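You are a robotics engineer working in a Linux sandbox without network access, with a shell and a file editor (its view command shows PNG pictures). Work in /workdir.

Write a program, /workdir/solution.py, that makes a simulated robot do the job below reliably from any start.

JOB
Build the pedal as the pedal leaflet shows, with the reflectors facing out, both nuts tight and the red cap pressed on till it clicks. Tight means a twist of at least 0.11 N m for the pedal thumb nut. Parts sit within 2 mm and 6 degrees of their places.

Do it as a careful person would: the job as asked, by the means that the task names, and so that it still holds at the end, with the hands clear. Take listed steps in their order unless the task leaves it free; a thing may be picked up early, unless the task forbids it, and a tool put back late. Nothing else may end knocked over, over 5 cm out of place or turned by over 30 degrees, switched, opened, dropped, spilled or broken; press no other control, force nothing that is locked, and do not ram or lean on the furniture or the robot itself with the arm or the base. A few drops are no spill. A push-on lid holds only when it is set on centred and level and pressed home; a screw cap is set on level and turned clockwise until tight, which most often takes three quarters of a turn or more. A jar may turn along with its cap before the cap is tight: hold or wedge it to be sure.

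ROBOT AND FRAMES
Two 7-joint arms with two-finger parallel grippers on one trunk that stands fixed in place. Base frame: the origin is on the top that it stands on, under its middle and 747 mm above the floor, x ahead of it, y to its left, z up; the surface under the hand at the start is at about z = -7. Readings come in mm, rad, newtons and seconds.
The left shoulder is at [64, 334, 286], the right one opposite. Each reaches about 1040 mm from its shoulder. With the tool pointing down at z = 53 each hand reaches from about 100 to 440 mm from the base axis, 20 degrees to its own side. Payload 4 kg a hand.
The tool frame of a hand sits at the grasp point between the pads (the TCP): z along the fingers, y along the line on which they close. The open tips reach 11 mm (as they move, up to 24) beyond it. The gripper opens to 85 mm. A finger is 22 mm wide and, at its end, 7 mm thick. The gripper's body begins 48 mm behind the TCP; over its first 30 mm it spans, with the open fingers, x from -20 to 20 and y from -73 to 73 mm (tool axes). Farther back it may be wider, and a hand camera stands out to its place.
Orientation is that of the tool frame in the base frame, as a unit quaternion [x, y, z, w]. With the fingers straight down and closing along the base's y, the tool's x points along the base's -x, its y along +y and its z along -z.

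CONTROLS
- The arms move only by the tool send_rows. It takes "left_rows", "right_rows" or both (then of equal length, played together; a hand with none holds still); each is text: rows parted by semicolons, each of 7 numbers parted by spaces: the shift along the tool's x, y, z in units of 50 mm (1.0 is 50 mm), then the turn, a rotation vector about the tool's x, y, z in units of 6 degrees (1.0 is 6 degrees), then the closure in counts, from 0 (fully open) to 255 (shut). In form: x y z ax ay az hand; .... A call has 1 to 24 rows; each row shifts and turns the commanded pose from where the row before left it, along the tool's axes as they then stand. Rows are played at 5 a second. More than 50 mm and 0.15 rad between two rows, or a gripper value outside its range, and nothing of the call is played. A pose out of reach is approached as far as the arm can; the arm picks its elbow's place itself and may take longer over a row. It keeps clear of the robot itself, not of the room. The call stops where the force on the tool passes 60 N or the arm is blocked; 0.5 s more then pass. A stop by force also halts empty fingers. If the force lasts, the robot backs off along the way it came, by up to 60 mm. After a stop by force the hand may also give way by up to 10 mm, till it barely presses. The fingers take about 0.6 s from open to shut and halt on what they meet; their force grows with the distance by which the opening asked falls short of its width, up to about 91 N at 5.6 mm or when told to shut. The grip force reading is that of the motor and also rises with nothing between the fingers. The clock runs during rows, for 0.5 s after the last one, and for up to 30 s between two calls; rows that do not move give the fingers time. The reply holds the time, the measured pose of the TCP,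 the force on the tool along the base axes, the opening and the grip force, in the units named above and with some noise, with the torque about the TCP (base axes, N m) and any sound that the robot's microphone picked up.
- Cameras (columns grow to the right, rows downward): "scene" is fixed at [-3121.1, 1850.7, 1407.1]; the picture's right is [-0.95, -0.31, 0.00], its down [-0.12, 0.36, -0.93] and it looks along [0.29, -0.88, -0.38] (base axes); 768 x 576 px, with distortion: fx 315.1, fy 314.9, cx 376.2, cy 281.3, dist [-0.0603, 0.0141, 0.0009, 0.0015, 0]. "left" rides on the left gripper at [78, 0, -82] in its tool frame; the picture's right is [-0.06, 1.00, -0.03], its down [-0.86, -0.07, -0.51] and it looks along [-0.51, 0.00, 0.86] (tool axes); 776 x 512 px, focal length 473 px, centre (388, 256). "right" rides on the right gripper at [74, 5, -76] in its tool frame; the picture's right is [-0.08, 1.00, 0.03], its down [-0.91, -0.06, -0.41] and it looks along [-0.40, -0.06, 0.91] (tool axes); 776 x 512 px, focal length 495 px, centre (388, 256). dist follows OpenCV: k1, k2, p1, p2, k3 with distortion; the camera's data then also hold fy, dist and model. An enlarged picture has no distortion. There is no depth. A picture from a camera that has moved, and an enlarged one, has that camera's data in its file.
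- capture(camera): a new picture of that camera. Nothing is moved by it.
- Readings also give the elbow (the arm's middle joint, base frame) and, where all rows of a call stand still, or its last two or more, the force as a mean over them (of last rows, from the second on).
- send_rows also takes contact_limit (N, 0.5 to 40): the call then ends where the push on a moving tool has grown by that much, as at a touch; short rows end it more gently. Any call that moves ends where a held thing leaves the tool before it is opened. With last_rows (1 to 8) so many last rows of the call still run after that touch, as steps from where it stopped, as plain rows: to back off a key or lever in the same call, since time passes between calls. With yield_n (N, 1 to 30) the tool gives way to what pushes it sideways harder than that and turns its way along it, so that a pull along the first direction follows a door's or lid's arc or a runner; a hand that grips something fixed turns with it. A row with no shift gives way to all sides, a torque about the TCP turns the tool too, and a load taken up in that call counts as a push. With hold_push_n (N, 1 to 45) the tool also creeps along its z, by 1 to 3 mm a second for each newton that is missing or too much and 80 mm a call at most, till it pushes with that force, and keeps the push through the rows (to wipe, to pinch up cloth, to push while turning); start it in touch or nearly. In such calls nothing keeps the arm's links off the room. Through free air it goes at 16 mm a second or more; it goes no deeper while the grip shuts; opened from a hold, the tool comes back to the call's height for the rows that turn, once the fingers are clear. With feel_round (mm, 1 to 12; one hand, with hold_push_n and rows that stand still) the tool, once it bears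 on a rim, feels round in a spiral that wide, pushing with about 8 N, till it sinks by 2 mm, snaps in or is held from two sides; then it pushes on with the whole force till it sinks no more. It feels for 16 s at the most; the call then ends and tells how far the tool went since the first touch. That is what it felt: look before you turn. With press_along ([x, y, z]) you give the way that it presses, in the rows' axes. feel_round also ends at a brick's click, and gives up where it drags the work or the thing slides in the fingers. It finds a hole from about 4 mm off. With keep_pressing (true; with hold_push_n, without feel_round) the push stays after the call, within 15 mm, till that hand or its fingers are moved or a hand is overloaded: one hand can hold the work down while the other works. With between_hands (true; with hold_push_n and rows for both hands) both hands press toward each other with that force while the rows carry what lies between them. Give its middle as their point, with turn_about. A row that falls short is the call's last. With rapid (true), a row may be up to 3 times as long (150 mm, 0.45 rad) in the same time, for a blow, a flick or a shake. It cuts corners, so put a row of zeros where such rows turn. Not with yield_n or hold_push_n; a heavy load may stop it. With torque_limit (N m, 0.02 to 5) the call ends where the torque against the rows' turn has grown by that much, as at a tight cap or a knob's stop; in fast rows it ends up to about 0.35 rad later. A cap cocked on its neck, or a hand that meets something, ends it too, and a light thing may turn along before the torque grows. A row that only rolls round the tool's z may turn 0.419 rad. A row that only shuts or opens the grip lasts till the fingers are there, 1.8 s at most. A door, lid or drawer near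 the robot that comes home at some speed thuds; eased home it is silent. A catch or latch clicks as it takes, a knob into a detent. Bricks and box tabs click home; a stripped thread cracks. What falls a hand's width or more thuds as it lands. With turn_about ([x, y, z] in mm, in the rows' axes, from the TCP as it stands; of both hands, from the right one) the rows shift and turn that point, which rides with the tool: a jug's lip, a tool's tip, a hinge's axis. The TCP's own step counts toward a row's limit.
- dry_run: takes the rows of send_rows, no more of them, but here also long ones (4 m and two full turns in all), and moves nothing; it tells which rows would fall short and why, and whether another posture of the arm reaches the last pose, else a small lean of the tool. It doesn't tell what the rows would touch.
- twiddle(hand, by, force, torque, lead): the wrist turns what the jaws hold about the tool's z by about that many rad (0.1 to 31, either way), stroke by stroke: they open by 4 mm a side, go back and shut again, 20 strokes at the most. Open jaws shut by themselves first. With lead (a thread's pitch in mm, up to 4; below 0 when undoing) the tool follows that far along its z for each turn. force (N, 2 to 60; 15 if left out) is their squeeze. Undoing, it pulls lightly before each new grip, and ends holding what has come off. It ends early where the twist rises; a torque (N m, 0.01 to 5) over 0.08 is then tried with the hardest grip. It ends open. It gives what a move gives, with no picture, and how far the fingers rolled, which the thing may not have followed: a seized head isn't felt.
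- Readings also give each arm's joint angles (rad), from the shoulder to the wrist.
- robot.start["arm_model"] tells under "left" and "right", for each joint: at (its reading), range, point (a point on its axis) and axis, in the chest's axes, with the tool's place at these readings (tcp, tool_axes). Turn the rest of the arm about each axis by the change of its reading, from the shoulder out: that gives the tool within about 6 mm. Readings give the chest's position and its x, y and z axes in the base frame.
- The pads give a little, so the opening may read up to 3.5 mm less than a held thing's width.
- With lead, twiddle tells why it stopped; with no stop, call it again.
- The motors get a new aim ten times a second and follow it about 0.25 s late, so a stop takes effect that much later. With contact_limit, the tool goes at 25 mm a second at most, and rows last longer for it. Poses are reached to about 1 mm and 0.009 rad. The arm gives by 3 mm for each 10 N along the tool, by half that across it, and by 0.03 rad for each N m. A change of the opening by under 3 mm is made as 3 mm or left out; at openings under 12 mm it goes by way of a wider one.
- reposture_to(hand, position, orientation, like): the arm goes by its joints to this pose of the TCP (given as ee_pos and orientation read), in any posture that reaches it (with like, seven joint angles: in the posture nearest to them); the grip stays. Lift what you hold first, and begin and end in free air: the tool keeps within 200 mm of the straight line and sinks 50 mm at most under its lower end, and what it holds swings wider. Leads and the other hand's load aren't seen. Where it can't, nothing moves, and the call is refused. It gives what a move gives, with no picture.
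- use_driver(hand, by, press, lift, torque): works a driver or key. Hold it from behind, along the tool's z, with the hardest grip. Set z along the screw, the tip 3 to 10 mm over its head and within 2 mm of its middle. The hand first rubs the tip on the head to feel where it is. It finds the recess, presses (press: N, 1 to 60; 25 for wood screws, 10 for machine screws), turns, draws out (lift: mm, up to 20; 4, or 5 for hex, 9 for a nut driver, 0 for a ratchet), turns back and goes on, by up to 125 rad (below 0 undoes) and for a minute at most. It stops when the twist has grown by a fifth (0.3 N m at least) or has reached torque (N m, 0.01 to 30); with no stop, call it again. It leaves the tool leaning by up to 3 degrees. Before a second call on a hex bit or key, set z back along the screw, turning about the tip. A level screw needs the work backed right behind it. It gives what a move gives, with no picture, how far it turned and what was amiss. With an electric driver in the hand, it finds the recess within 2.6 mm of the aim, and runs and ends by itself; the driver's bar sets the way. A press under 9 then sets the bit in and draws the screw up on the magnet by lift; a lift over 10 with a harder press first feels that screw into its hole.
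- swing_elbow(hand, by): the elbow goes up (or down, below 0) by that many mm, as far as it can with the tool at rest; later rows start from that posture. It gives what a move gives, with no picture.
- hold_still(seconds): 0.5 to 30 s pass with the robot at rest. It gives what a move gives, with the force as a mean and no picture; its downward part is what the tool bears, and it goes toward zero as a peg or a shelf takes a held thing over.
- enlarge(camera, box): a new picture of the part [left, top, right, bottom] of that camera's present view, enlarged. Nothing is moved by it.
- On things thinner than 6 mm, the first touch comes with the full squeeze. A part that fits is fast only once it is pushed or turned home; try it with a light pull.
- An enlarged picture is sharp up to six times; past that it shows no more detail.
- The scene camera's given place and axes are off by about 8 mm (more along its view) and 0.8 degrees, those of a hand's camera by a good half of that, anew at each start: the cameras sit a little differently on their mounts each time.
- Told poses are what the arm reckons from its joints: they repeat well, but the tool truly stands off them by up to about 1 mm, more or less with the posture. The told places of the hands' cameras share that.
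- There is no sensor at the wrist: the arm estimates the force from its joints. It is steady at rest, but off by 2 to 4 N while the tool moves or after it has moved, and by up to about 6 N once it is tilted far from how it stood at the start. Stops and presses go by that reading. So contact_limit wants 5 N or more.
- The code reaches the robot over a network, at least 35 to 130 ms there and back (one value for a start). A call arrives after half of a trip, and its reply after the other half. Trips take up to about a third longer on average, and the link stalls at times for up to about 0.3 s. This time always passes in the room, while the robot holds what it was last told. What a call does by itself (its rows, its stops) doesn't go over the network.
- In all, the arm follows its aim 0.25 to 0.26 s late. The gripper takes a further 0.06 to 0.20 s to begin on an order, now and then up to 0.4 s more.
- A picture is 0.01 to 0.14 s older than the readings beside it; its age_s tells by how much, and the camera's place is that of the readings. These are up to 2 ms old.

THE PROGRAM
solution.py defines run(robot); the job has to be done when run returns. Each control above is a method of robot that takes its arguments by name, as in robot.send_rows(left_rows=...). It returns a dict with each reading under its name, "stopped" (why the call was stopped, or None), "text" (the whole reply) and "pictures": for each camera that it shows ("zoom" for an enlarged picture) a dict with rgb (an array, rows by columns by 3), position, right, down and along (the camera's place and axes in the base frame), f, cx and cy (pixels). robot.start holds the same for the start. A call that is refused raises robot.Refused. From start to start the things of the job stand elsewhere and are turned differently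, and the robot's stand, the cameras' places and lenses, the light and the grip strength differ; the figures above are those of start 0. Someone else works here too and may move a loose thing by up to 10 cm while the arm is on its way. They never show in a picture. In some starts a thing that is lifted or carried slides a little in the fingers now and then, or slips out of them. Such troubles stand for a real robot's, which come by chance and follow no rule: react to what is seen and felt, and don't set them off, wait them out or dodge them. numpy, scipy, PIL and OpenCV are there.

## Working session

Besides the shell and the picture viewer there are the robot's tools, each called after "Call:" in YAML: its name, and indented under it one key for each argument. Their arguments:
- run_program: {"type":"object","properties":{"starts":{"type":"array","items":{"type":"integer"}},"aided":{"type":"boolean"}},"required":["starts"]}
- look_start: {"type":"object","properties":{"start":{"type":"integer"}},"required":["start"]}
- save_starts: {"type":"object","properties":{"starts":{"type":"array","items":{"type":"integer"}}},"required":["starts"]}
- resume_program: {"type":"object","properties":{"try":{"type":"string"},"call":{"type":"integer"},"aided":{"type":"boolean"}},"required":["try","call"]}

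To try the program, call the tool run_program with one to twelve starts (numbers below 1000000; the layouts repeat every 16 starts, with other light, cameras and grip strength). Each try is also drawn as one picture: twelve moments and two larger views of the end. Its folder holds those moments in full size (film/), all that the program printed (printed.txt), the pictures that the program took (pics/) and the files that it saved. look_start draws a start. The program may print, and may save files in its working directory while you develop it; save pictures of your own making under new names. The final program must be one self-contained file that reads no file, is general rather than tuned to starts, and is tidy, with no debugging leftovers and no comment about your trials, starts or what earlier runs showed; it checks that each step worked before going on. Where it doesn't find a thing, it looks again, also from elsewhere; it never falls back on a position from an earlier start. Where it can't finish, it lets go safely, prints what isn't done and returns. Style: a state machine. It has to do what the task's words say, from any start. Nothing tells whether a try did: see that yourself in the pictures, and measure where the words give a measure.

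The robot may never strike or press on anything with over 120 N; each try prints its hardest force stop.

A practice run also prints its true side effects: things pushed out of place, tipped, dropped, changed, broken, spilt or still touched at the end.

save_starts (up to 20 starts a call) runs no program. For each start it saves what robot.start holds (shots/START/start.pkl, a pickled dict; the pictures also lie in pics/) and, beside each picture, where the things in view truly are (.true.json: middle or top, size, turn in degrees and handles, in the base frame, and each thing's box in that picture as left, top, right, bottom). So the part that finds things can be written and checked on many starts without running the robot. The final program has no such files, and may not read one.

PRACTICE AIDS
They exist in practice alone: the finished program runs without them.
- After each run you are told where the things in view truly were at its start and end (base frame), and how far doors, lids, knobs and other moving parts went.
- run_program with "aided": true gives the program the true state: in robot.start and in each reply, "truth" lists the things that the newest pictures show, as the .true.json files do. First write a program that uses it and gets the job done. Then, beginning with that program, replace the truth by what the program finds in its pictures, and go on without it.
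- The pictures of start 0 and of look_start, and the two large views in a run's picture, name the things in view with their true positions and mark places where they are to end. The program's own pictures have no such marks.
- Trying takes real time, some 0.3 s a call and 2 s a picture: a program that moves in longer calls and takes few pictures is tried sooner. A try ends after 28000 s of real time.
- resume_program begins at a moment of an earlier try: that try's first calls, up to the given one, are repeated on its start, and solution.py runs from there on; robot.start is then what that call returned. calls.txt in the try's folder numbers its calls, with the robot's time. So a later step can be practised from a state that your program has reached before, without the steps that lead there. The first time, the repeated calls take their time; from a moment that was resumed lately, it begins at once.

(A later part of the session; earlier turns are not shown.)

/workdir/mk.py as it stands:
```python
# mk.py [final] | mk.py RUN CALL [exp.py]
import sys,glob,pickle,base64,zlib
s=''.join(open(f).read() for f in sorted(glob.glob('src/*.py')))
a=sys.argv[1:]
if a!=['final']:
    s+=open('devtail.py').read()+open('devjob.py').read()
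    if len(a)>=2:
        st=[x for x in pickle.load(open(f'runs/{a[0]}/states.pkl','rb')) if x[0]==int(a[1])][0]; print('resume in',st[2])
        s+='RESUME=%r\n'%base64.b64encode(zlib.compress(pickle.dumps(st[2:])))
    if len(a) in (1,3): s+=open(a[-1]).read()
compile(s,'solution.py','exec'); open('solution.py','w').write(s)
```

```bash
cd /workdir && python3 mk.py final && python3 -m py_compile solution.py && awk 'length>120' solution.py | wc -l && cp solution.py solution_093.py && rm -rf src_093 && cp -r src src_093 && diff solution_090.py solution.py
```

```text
0
1599a1600
> ASKEW = 3.5  # degrees from which a tread block is set straight
1619c1620,1621
<     SQUARE = "set a tread block or the barrel straight"
---
>     CENTRE = "work the barrel into line with its bearings"
>     ALIGN = "see that both tread blocks stand straight, before and after the end plate goes on"
1642c1644
<         self.placed = self.fastened = False
---
>         self.placed = self.fastened = self.aligned = False
1797a1800,1807
>     def look_at_seat(self, step, aslant):
>         """A close view of the jig from a step's own side, that many degrees off the rods' line."""
>         seat = self.bench.seat(step)
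>         headings = bearing_of(seat[:3, 0]) + aslant + np.array([0] if step.x else [0, 180])
>         self.hand.counts = counts_of(60)
>         self.stand_over(carry(self.bench.sized(seat), step.kind.size * Z), headings)
>         return self.look_at_jig()
> 
1852a1863,1864
>         if self.step.kind is PLATE and not self.aligned and self.visits[State.ALIGN] < 8:
>             return State.ALIGN
2022,2024d2033
<         seat = bench.seat(step)
<         top = carry(bench.sized(seat), step.kind.size * Z)
<         self.hand.counts = counts_of(60)
2027,2029c2036
<             self.stand_over(top, bearing_of(seat[:3, 0]) + aslant + np.array([0] if step.x else [0, 180]))
<             view = self.look_at_jig()
<             seen = bench.find_on_jig(view, step)
---
>             seen = bench.find_on_jig(self.look_at_seat(step, aslant), step)
2040,2041d2046
<             if step.kind is REFLECTOR and abs(bench.follow_block(view, step.x, [seen])) > 3.5:
<                 return State.SQUARE
2045c2050
<             return State.CHOOSE
---
>             return State.ALIGN if step.kind is PLATE else State.CHOOSE
2049c2054
<             return State.SQUARE
---
>             return State.CENTRE
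2070,2071c2075,2094
<     def square(self):
<         kind, x = (BLOCK, np.sign(self.step.x) * (ROD_X + 4)) if self.step.x else (BARREL, 0)
---
>     def centre(self):
>         self.pinch(BARREL, 0, SQUEEZE)
>         return State.PRESS
> 
>     def align(self):
>         """Once the plate is on, only the outer corners of a block jut out, and they take a harder pinch."""
>         reach, squeeze = (4, SQUEEZE) if self.step.kind is PLATE else (23.5, 3 * SQUEEZE)
>         for step in (step for step in LEAFLET if step.kind is BLOCK):
>             view = self.look_at_seat(step, 35 * (-1) ** self.visits[State.ALIGN])
>             angle = abs(self.bench.follow_block(view, step.x))
>             if angle > ASKEW:
>                 print(f"align: the {step.title} stands {angle:.0f} degrees askew")
>                 if self.visits[State.ALIGN] < 8:
>                     self.pinch(BLOCK, np.sign(step.x) * (ROD_X + reach), squeeze)
>                     return State.ALIGN
>         self.aligned = True
>         return State.CHOOSE
> 
>     def pinch(self, kind, x, squeeze):
>         """Close the fingers across a part on the jig, which sets it in line with the rods."""
2078c2101
<         hand.open_to(width - SQUEEZE)
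---
>         hand.open_to(width - squeeze)
2083d2105
<         return State.PRESS if kind is BARREL else State.CHECK
2128c2150
<         hand = self.hand
---
>         hand, self.aligned = self.hand, False
```

Call:
run_program:
  starts: [10000,10001,10003,10004,10005,10007,10008,10009,10011,10012,10014,10015]

```text
start 10000: the program ran to its end; ended at 1522 s after 987 calls; force stops 0; side effects: none; picture: runs/093_start10000/film.png
truly, at the start (base frame, mm): pedal barrel middle [321.0, -398.0, 37.0], turned -140.0 degrees; rubber tread block middle [228.0, 134.0, 37.0], turned -39.0 degrees; pedal end plate middle [345.0, -324.0, 18.0], turned -96.0 degrees; pedal thumb nut middle [390.0, -350.0, 12.0], turned 82.0 degrees; pedal leaflet middle [570.0, -291.0, 117.0], turned -88.0 degrees; cassette leaflet middle [552.0, 156.0, 117.0], turned -85.0 degrees; pedal board middle [260.0, -101.0, 7.0], turned -85.0 degrees; pedal spindle in its jig middle [206.0, -106.0, 64.0], turned -85.0 degrees; bicycle bell middle [805.0, -67.0, 43.0], turned 53.0 degrees
truly, at the end (base frame, mm): pedal bearing middle [207.0, -107.0, 49.0], turned -106.0 degrees; pedal barrel middle [207.0, -106.0, 77.0], turned -32.0 degrees; rubber tread block middle [205.0, -77.0, 77.0], turned 93.0 degrees; pedal reflector middle [210.0, -146.0, 76.0], turned 96.0 degrees; rubber tread block middle [209.0, -137.0, 77.0], turned -86.0 degrees; pedal reflector middle [205.0, -68.0, 76.0], turned 94.0 degrees; pedal end plate middle [207.0, -108.0, 110.0], turned -87.0 degrees; pedal thumb nut middle [209.0, -135.0, 119.0], turned 4.0 degrees; pedal thumb nut middle [205.0, -80.0, 119.0], turned 180.0 degrees; dust cap middle [207.0, -107.0, 120.0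], turned 5.0 degrees
The lower bearing is home.
The barrel is home.
The upper bearing is home.
The first tread block is home.
The second tread block is home.
The first reflector is home.
The second reflector is home.
The end plate is home.
The first thumb nut takes 0.21 and 0.20 N m.
The first thumb nut is home.
The second thumb nut takes 0.23 and 0.21 N m.
The second thumb nut is home.
The red cap is home.
The pedal is built.

start 10001: the program ran to its end; ended at 1812 s after 1057 calls; force stops 0; side effects: none; picture: runs/093_start10001/film.png
truly, at the start (base frame, mm): pedal end plate middle [341.0, -272.0, 21.0], turned 99.0 degrees; pedal thumb nut middle [418.0, -186.0, 4.0], turned 86.0 degrees; pedal thumb nut middle [288.0, -276.0, 15.0], turned -176.0 degrees; cassette leaflet middle [569.0, 182.0, 124.0], turned -87.0 degrees; pedal leaflet middle [559.0, -255.0, 124.0], turned -87.0 degrees; pedal board middle [268.0, -63.0, 10.0], turned -87.0 degrees; pedal spindle in its jig middle [216.0, -66.0, 64.0], turned -87.0 degrees; bicycle bell middle [759.0, -33.0, 46.0], turned -18.0 degrees
truly, at the end (base frame, mm): pedal bearing middle [218.0, -67.0, 103.0], turned -105.0 degrees; pedal barrel middle [218.0, -67.0, 76.0], turned -16.0 degrees; rubber tread block middle [217.0, -38.0, 76.0], turned 91.0 degrees; pedal reflector middle [219.0, -103.0, 76.0], turned 92.0 degrees; rubber tread block middle [219.0, -95.0, 76.0], turned -87.0 degrees; pedal reflector middle [217.0, -30.0, 76.0], turned 91.0 degrees; pedal end plate middle [219.0, -67.0, 108.0], turned 92.0 degrees; pedal thumb nut middle [217.0, -41.0, 116.0], turned 88.0 degrees; pedal thumb nut middle [219.0, -93.0, 116.0], turned -93.0 degrees; dust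 cap middle [218.0, -67.0, 116.0], turned 57.0 degrees
The lower bearing is home.
The barrel is home.
The upper bearing is home.
The first tread block is home.
The second tread block is home.
The first reflector is home.
The second reflector is home.
pick: the end plate slipped out as it was lifted
The end plate is home.
The first thumb nut takes 0.21 and 0.17 N m.
The first thumb nut is home.
The second thumb nut takes 0.24 and 0.27 N m.
The second thumb nut is home.
The red cap is home.
The pedal is built.

start 10003: the program ran to its end; ended at 1164 s after 688 calls; force stops 0; side effects: none; picture: runs/093_start10003/film.png
truly, at the start (base frame, mm): rubber tread block middle [218.0, 182.0, 41.0], turned -139.0 degrees; rubber tread block middle [292.0, -152.0, 41.0], turned -177.0 degrees; pedal end plate middle [352.0, -229.0, 23.0], turned 112.0 degrees; pedal thumb nut middle [308.0, -234.0, 16.0], turned 97.0 degrees; cassette leaflet middle [556.0, 249.0, 123.0], turned -84.0 degrees; pedal leaflet middle [546.0, -244.0, 123.0], turned -77.0 degrees; pedal board middle [268.0, -12.0, 11.0], turned -84.0 degrees; bicycle bell middle [887.0, 86.0, 45.0], turned 2.0 degrees; bicycle bell middle [872.0, 200.0, 45.0], turned 16.0 degrees; pedal spindle in its jig middle [213.0, -18.0, 69.0], turned -84.0 degrees
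truly, at the end (base frame, mm): pedal bearing middle [214.0, -19.0, 110.0], turned 44.0 degrees; pedal bearing middle [214.0, -19.0, 53.0], turned -79.0 degrees; pedal barrel middle [214.0, -19.0, 82.0], turned -5.0 degrees; rubber tread block middle [211.0, 11.0, 82.0], turned 95.0 degrees; pedal reflector middle [217.0, -57.0, 81.0], turned 95.0 degrees; rubber tread block middle [217.0, -48.0, 82.0], turned -85.0 degrees; pedal reflector middle [210.0, 20.0, 81.0], turned 95.0 degrees; pedal end plate middle [214.0, -19.0, 115.0], turned 95.0 degrees; pedal thumb nut middle [212.0, 9.0, 124.0], turned 137.0 degrees; pedal thumb nut middle [217.0, -47.0, 124.0], turned -6.0 degrees; dust cap middle [214.0, -19.0, 124.0], turned -56.0 degrees
The lower bearing is home.
The barrel is home.
The upper bearing is home.
The first tread block is home.
The second tread block is home.
The first reflector is home.
The second reflector is home.
The end plate is home.
The first thumb nut takes 0.29 and 0.40 N m.
The first thumb nut is home.
The second thumb nut takes 0.29 and 0.30 N m.
The second thumb nut is home.
The red cap is home.
The pedal is built.

start 10004: the program ran to its end; ended at 1856 s after 1193 calls; force stops 0; side effects: none; picture: runs/093_start10004/film.png
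truly, at the start (base frame, mm): pedal barrel middle [349.0, -406.0, 36.0], turned -65.0 degrees; cassette leaflet middle [586.0, 147.0, 123.0], turned -93.0 degrees; pedal leaflet middle [538.0, -325.0, 123.0], turned -88.0 degrees; bicycle bell middle [778.0, -89.0, 41.0], turned -22.0 degrees; pedal board middle [263.0, -69.0, 7.0], turned -93.0 degrees; pedal spindle in its jig middle [209.0, -66.0, 63.0], turned -93.0 degrees; bicycle bell middle [894.0, -31.0, 41.0], turned -35.0 degrees
truly, at the end (base frame, mm): pedal bearing middle [212.0, -67.0, 103.0], turned -100.0 degrees; pedal bearing middle [212.0, -67.0, 48.0], turned 29.0 degrees; pedal barrel middle [212.0, -67.0, 75.0], turned 51.0 degrees; rubber tread block middle [210.0, -96.0, 75.0], turned -94.0 degrees; pedal reflector middle [215.0, -29.0, 74.0], turned -94.0 degrees; rubber tread block middle [214.0, -38.0, 75.0], turned 86.0 degrees; pedal reflector middle [209.0, -106.0, 74.0], turned 86.0 degrees; pedal end plate middle [212.0, -67.0, 108.0], turned 86.0 degrees; pedal thumb nut middle [214.0, -40.0, 116.0], turned -142.0 degrees; pedal thumb nut middle [210.0, -94.0, 116.0], turned -136.0 degrees; dust cap middle [212.0, -67.0, 117.0], turned 56.0 degrees
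The lower bearing is home.
The barrel is home.
check: the upper bearing stands 6.1 mm high
The upper bearing is home.
The first tread block is home.
The second tread block is home.
The first reflector is home.
The second reflector is home.
The end plate is home.
The first thumb nut takes 0.16 and 0.21 N m.
The first thumb nut is home.
pick: the thumb nut is no longer under the fingers
pick: the left arm can't follow the planned way
The second thumb nut takes 0.19 and 0.21 N m.
The second thumb nut is home.
The red cap is home.
The pedal is built.

start 10005: the program ran to its end; ended at 1496 s after 846 calls; force stops 0; side effects: none; picture: runs/093_start10005/film.png
truly, at the start (base frame, mm): rubber tread block middle [380.0, 219.0, 34.0], turned 57.0 degrees; cassette leaflet middle [598.0, 221.0, 128.0], turned -93.0 degrees; pedal leaflet middle [505.0, -293.0, 128.0], turned -92.0 degrees; pedal board middle [272.0, 8.0, 6.0], turned -93.0 degrees; pedal spindle in its jig middle [221.0, 11.0, 60.0], turned -93.0 degrees; bicycle bell middle [791.0, 83.0, 43.0], turned -11.0 degrees; bicycle bell middle [796.0, -28.0, 43.0], turned -39.0 degrees
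truly, at the end (base frame, mm): pedal bearing middle [222.0, 12.0, 99.0], turned 75.0 degrees; pedal bearing middle [222.0, 12.0, 46.0], turned 50.0 degrees; pedal barrel middle [222.0, 12.0, 73.0], turned 100.0 degrees; rubber tread block middle [221.0, -16.0, 73.0], turned -93.0 degrees; pedal reflector middle [221.0, -25.0, 72.0], turned 88.0 degrees; rubber tread block middle [224.0, 40.0, 73.0], turned 87.0 degrees; pedal reflector middle [225.0, 49.0, 72.0], turned 87.0 degrees; pedal end plate middle [222.0, 12.0, 104.0], turned 86.0 degrees; pedal thumb nut middle [221.0, -14.0, 112.0], turned 129.0 degrees; pedal thumb nut middle [223.0, 38.0, 112.0], turned 77.0 degrees; dust cap middle [222.0, 12.0, 113.0], turned 87.0 degrees
The lower bearing is home.
The barrel is home.
The upper bearing is home.
The first tread block is home.
The second tread block is home.
insert: the first reflector went down beside its seat
The first reflector is home.
The second reflector is home.
The end plate is home.
The first thumb nut takes 0.27 and 0.25 N m.
The first thumb nut is home.
pick: the thumb nut is no longer under the fingers
The second thumb nut takes 0.24 and 0.25 N m.
The second thumb nut is home.
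The red cap is home.
The pedal is built.

start 10007: the program ran to its end; ended at 1312 s after 692 calls; force stops 0; side effects: none; picture: runs/093_start10007/film.png
truly, at the start (base frame, mm): pedal barrel middle [235.0, -81.0, 39.0], turned -139.0 degrees; rubber tread block middle [277.0, 414.0, 39.0], turned -136.0 degrees; pedal reflector middle [324.0, 465.0, 38.0], turned 87.0 degrees; rubber tread block middle [208.0, 386.0, 39.0], turned 40.0 degrees; pedal reflector middle [309.0, 404.0, 38.0], turned 69.0 degrees; pedal end plate middle [339.0, -17.0, 22.0], turned 96.0 degrees; pedal board middle [287.0, 203.0, 11.0], turned -93.0 degrees; pedal spindle in its jig middle [235.0, 205.0, 65.0], turned -93.0 degrees; pedal leaflet middle [535.0, -153.0, 125.0], turned -101.0 degrees; cassette leaflet middle [612.0, 417.0, 125.0], turned -93.0 degrees
truly, at the end (base frame, mm): pedal barrel middle [237.0, 209.0, 78.0], turned -112.0 degrees; rubber tread block middle [239.0, 237.0, 78.0], turned 86.0 degrees; pedal reflector middle [239.0, 245.0, 77.0], turned -94.0 degrees; rubber tread block middle [236.0, 180.0, 78.0], turned -91.0 degrees; pedal reflector middle [235.0, 171.0, 77.0], turned -91.0 degrees; pedal end plate middle [237.0, 209.0, 109.0], turned 87.0 degrees; pedal thumb nut middle [239.0, 235.0, 117.0], turned -157.0 degrees; pedal thumb nut middle [235.0, 182.0, 117.0], turned 103.0 degrees; dust cap middle [237.0, 209.0, 118.0], turned -69.0 degrees
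The lower bearing is home.
The barrel is home.
The upper bearing is home.
The first tread block is home.
The second tread block is home.
The first reflector is home.
The second reflector is home.
The end plate is home.
The first thumb nut takes 0.31 and 0.28 N m.
The first thumb nut is home.
The second thumb nut takes 0.35 and 0.40 N m.
The second thumb nut is home.
carry: the right arm was stopped on its way: stopped in row 5 (right hand): the held thing left the tool; the commanded pose is now the measured one
check: the red cap is not on the jig
The red cap is home.
The pedal is built.

start 10008: the program ran to its end; ended at 1234 s after 595 calls; force stops 0; side effects: none; picture: runs/093_start10008/film.png
truly, at the start (base frame, mm): pedal leaflet middle [515.0, -352.0, 123.0], turned -83.0 degrees; cassette leaflet middle [583.0, 153.0, 123.0], turned -92.0 degrees; bicycle bell middle [775.0, -111.0, 43.0], turned 25.0 degrees; bicycle bell lever middle [804.0, -98.0, 44.0], turned to -0.0 degrees (shut 0.0, open 35.0); pedal board middle [260.0, -64.0, 7.0], turned -92.0 degrees; bicycle bell middle [875.0, -104.0, 43.0], turned -57.0 degrees; pedal spindle in its jig middle [209.0, -62.0, 61.0], turned -92.0 degrees; bicycle bell lever middle [892.0, -131.0, 44.0], turned to -0.0 degrees (shut 0.0, open 35.0)
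truly, at the end (base frame, mm): pedal bearing middle [211.0, -63.0, 47.0], turned 121.0 degrees; pedal bearing middle [211.0, -63.0, 100.0], turned 67.0 degrees; pedal barrel middle [210.0, -63.0, 73.0], turned -127.0 degrees; rubber tread block middle [210.0, -91.0, 73.0], turned -93.0 degrees; pedal reflector middle [213.0, -27.0, 72.0], turned 88.0 degrees; rubber tread block middle [212.0, -35.0, 73.0], turned 87.0 degrees; pedal reflector middle [209.0, -100.0, 72.0], turned 89.0 degrees; pedal end plate middle [210.0, -63.0, 104.0], turned -92.0 degrees; pedal thumb nut middle [209.0, -90.0, 112.0], turned 99.0 degrees; pedal thumb nut middle [212.0, -38.0, 112.0], turned -98.0 degrees; dust cap middle [211.0, -64.0, 113.0], turned -142.0 degrees
truly, parts that move: bicycle bell lever turns from 0 (shut) to 35 (open) degrees: -0 at the start, -0 to -0 on the way, -0 at the end; bicycle bell lever turns from 0 (shut) to 35 (open) degrees: -0 at the start, -0 to -0 on the way, -0 at the end; bicycle bell lever turns from 0 (shut) to 35 (open) degrees: -0 at the start, -0 to -0 on the way, -0 at the end
The lower bearing is home.
The barrel is home.
The upper bearing is home.
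The first tread block is home.
The second tread block is home.
The first reflector is home.
check: the second reflector stands 2.2 mm high
The second reflector is home.
The end plate is home.
The first thumb nut takes 0.33 and 0.25 N m.
The first thumb nut is home.
The second thumb nut takes 0.49 and 0.34 N m.
The second thumb nut is home.
The red cap is home.
The pedal is built.

start 10009: the program ran to its end; ended at 1538 s after 820 calls; force stops 0; side effects: none; picture: runs/093_start10009/film.png
truly, at the start (base frame, mm): rubber tread block middle [113.0, 93.0, 25.0], turned -111.0 degrees; rubber tread block middle [379.0, -175.0, 25.0], turned 152.0 degrees; pedal end plate middle [290.0, -287.0, 18.0], turned -87.0 degrees; dust cap middle [362.0, -305.0, 1.0], turned 135.0 degrees; pedal leaflet middle [515.0, -321.0, 130.0], turned -97.0 degrees; cassette leaflet middle [586.0, 136.0, 130.0], turned -95.0 degrees; pedal board middle [253.0, -66.0, 7.0], turned -95.0 degrees; pedal spindle in its jig middle [201.0, -61.0, 62.0], turned -95.0 degrees
truly, at the end (base frame, mm): pedal barrel middle [204.0, -63.0, 75.0], turned 13.0 degrees; rubber tread block middle [201.0, -91.0, 75.0], turned -95.0 degrees; pedal reflector middle [207.0, -26.0, 74.0], turned 84.0 degrees; rubber tread block middle [206.0, -34.0, 75.0], turned 84.0 degrees; pedal end plate middle [204.0, -63.0, 107.0], turned -96.0 degrees; pedal thumb nut middle [206.0, -36.0, 115.0], turned 62.0 degrees; pedal thumb nut middle [201.0, -89.0, 115.0], turned 122.0 degrees; dust cap middle [204.0, -63.0, 116.0], turned -141.0 degrees
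The lower bearing is home.
The barrel is home.
The upper bearing is home.
The first tread block is home.
The second tread block is home.
The first reflector is home.
The second reflector is home.
The end plate is home.
align: the first tread block stands 4 degrees askew
The first thumb nut takes 0.48 and 0.52 N m.
The first thumb nut is home.
pick: the thumb nut slipped out as it was lifted
inspect: no thumb nut is where one was thought to be
The second thumb nut takes 0.40 and 0.27 N m.
The second thumb nut is home.
The red cap is home.
The pedal is built.

start 10011: the program ran to its end; ended at 1427 s after 789 calls; force stops 0; side effects: none; picture: runs/093_start10011/film.png
truly, at the start (base frame, mm): pedal reflector middle [303.0, 343.0, 31.0], turned 80.0 degrees; pedal end plate middle [320.0, -151.0, 15.0], turned 90.0 degrees; pedal leaflet middle [531.0, -237.0, 119.0], turned -96.0 degrees; cassette leaflet middle [588.0, 284.0, 119.0], turned -92.0 degrees; pedal board middle [268.0, 63.0, 4.0], turned -92.0 degrees; pedal spindle in its jig middle [216.0, 64.0, 58.0], turned -92.0 degrees
truly, at the end (base frame, mm): pedal bearing middle [217.0, 65.0, 98.0], turned -120.0 degrees; pedal bearing middle [217.0, 65.0, 44.0], turned -119.0 degrees; pedal barrel middle [217.0, 65.0, 71.0], turned -1.0 degrees; rubber tread block middle [218.0, 94.0, 71.0], turned 88.0 degrees; rubber tread block middle [216.0, 37.0, 71.0], turned -91.0 degrees; pedal reflector middle [218.0, 102.0, 70.0], turned 88.0 degrees; pedal end plate middle [217.0, 65.0, 103.0], turned 88.0 degrees; pedal thumb nut middle [216.0, 39.0, 111.0], turned -15.0 degrees; pedal thumb nut middle [218.0, 92.0, 111.0], turned 136.0 degrees; dust cap middle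 [217.0, 65.0, 111.0], turned 14.0 degrees
The lower bearing is home.
The barrel is home.
The upper bearing is home.
The first tread block is home.
The second tread block is home.
The first reflector is home.
The second reflector is home.
The end plate is home.
align: the second tread block stands 4 degrees askew
align: the first tread block stands 4 degrees askew
The first thumb nut takes 0.40 and 0.38 N m.
The first thumb nut is home.
The second thumb nut takes 0.26 and 0.31 N m.
The second thumb nut is home.
pick: the red cap slipped out as it was lifted
The red cap is home.
The pedal is built.

start 10012: the program ran to its end; ended at 1228 s after 631 calls; force stops 0; side effects: none; picture: runs/093_start10012/film.png
truly, at the start (base frame, mm): rubber tread block middle [99.0, 25.0, 28.0], turned 100.0 degrees; cassette leaflet middle [565.0, 156.0, 125.0], turned -92.0 degrees; pedal leaflet middle [501.0, -310.0, 125.0], turned -90.0 degrees; bicycle bell middle [774.0, -89.0, 46.0], turned 30.0 degrees; bicycle bell middle [858.0, 61.0, 46.0], turned 33.0 degrees; pedal board middle [241.0, -61.0, 11.0], turned -92.0 degrees; pedal spindle in its jig middle [188.0, -58.0, 66.0], turned -92.0 degrees
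truly, at the end (base frame, mm): pedal bearing middle [189.0, -59.0, 52.0], turned -114.0 degrees; pedal bearing middle [189.0, -59.0, 107.0], turned -20.0 degrees; pedal barrel middle [189.0, -59.0, 79.0], turned -60.0 degrees; rubber tread block middle [188.0, -87.0, 79.0], turned -93.0 degrees; pedal reflector middle [188.0, -96.0, 78.0], turned -94.0 degrees; rubber tread block middle [192.0, -29.0, 79.0], turned 86.0 degrees; pedal reflector middle [192.0, -21.0, 78.0], turned -94.0 degrees; pedal end plate middle [190.0, -59.0, 112.0], turned -94.0 degrees; pedal thumb nut middle [191.0, -32.0, 120.0], turned -174.0 degrees; pedal thumb nut middle [188.0, -86.0, 120.0], turned -149.0 degrees; dust cap middle [189.0, -59.0, 121.0], turned 44.0 degrees
The lower bearing is home.
The barrel is home.
The upper bearing is home.
The first tread block is home.
pick: the tread block slipped out as it was lifted
The second tread block is home.
The first reflector is home.
The second reflector is home.
The end plate is home.
The first thumb nut takes 0.49 and 0.57 N m.
The first thumb nut is home.
The second thumb nut takes 0.44 and 0.32 N m.
The second thumb nut is home.
The red cap is home.
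The pedal is built.

start 10014: the program ran to its end; ended at 1287 s after 705 calls; force stops 0; side effects: none; picture: runs/093_start10014/film.png
truly, at the start (base frame, mm): rubber tread block middle [396.0, 271.0, 34.0], turned -92.0 degrees; pedal reflector middle [337.0, 338.0, 33.0], turned 86.0 degrees; rubber tread block middle [351.0, 273.0, 34.0], turned 97.0 degrees; pedal reflector middle [325.0, 240.0, 33.0], turned -94.0 degrees; pedal end plate middle [332.0, -151.0, 17.0], turned -107.0 degrees; dust cap middle [412.0, -171.0, 0.0], turned -61.0 degrees; pedal leaflet middle [565.0, -219.0, 125.0], turned -101.0 degrees; cassette leaflet middle [619.0, 270.0, 125.0], turned -95.0 degrees; pedal board middle [288.0, 65.0, 6.0], turned -95.0 degrees; pedal spindle in its jig middle [237.0, 69.0, 60.0], turned -95.0 degrees
truly, at the end (base frame, mm): pedal bearing middle [240.0, 68.0, 99.0], turned -114.0 degrees; pedal bearing middle [240.0, 68.0, 46.0], turned -124.0 degrees; pedal barrel middle [240.0, 68.0, 73.0], turned 29.0 degrees; rubber tread block middle [244.0, 96.0, 73.0], turned 82.0 degrees; pedal reflector middle [235.0, 31.0, 72.0], turned -96.0 degrees; rubber tread block middle [237.0, 40.0, 73.0], turned -96.0 degrees; pedal reflector middle [246.0, 104.0, 72.0], turned -98.0 degrees; pedal end plate middle [240.0, 68.0, 104.0], turned -99.0 degrees; pedal thumb nut middle [244.0, 94.0, 112.0], turned 84.0 degrees; pedal thumb nut middle [236.0, 42.0, 112.0], turned -49.0 degrees; dust cap middle [240.0, 68.0, 112.0], turned -100.0 degrees
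The lower bearing is home.
The barrel is home.
The upper bearing is home.
The first tread block is home.
The second tread block is home.
The first reflector is home.
The second reflector is home.
The end plate is home.
The first thumb nut takes 0.90 and 0.92 N m.
The first thumb nut is home.
The second thumb nut takes 0.28 and 0.36 N m.
The second thumb nut is home.
The red cap is home.
The pedal is built.

start 10015: the program ran to its end; ended at 1416 s after 721 calls; force stops 1, the hardest at 70 N; side effects: none; picture: runs/093_start10015/film.png
truly, at the start (base frame, mm): rubber tread block middle [362.0, -40.0, 41.0], turned 91.0 degrees; pedal thumb nut middle [377.0, -426.0, 6.0], turned 156.0 degrees; pedal leaflet middle [532.0, -517.0, 136.0], turned -94.0 degrees; cassette leaflet middle [581.0, 4.0, 136.0], turned -91.0 degrees; pedal board middle [264.0, -220.0, 12.0], turned -91.0 degrees; pedal spindle in its jig middle [211.0, -220.0, 67.0], turned -91.0 degrees
truly, at the end (base frame, mm): pedal bearing middle [212.0, -222.0, 107.0], turned 149.0 degrees; pedal barrel middle [212.0, -222.0, 80.0], turned 16.0 degrees; rubber tread block middle [213.0, -194.0, 80.0], turned 88.0 degrees; pedal reflector middle [211.0, -260.0, 79.0], turned 88.0 degrees; rubber tread block middle [212.0, -251.0, 80.0], turned -92.0 degrees; pedal reflector middle [214.0, -185.0, 79.0], turned 88.0 degrees; pedal end plate middle [212.0, -222.0, 112.0], turned 88.0 degrees; pedal thumb nut middle [213.0, -196.0, 120.0], turned -109.0 degrees; pedal thumb nut middle [211.0, -249.0, 120.0], turned 103.0 degrees; dust cap middle [212.0, -222.0, 120.0], turned 120.0 degrees
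The lower bearing is home.
The barrel is home.
pick: the left arm can't follow the planned way
The upper bearing is home.
The first tread block is home.
The second tread block is home.
The first reflector is home.
The second reflector is home.
The end plate is home.
The first thumb nut takes 0.23 and 0.25 N m.
The first thumb nut is home.
The second thumb nut takes 0.34 and 0.36 N m.
The second thumb nut is home.
The red cap is home.
The pedal is built.
```

```bash
cd /workdir && cmp solution.py solution_093.py && python3 - <<'E'
import cv2, glob, numpy as np
num=lambda f:int(f.split('/')[-1].split('_')[0])
def tile(f,l):
    im=cv2.resize(cv2.imread(f),(400,264)); cv2.putText(im,l,(5,20),0,0.6,(0,255,255),2); return im
S=[10000,10001,10003,10004,10005,10007,10008,10009,10011,10012,10014,10015]
F={s:sorted(glob.glob(f'runs/093_start{s}/pics/*_zoom.png'),key=num) for s in S}
T=[tile(F[s][-1],f'{s} end') for s in S]
for s in (10009,10011):
    n=np.array([num(f) for f in F[s]])
    for i in sorted(np.argsort(np.diff(n))[-2:]): T.append(tile(F[s][i+1],f'{s} after a nut'))
cv2.imwrite('sheet093.png',np.vstack([np.hstack(T[i:i+4]) for i in range(0,16,4)]))
E
grep -vE "^[0-9]+ [0-9.]+ s [a-z_]+$" runs/093_start10015/calls.txt | head -5; grep -n "#" solution.py | grep -iE "start [0-9]|tria|run [0-9]|debug|todo"; head -24 solution.py
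```

```text
import contextlib
import enum
import functools
import itertools

import cv2
import numpy as np
from scipy.spatial.transform import Rotation

# --------------------------------------------------------------------------- frames

X, Y, Z = np.eye(3)


def unit(v):
    return v / (np.linalg.norm(v, axis=-1, keepdims=True) + 1e-12)


def wrap(degrees, period=360.0):
    return (degrees + period / 2) % period - period / 2


def ramp(value, low, high):
    return np.clip((value - low) / (high - low), 0, 1)
```

View /workdir/sheet093.png

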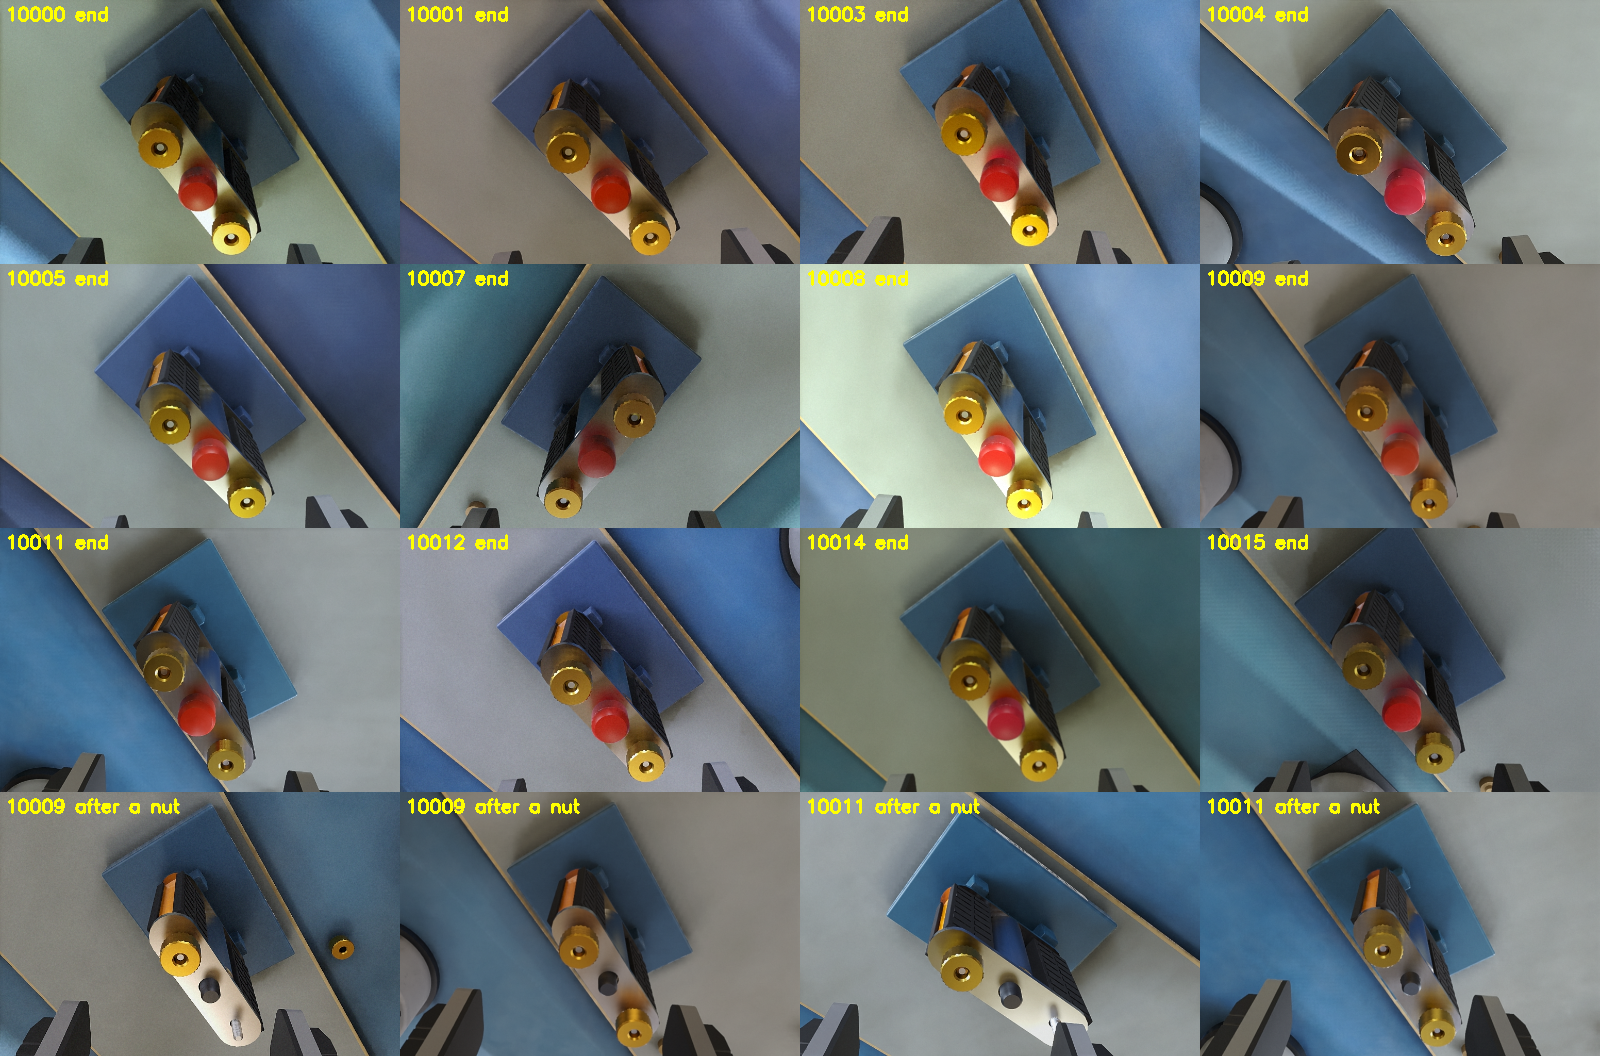

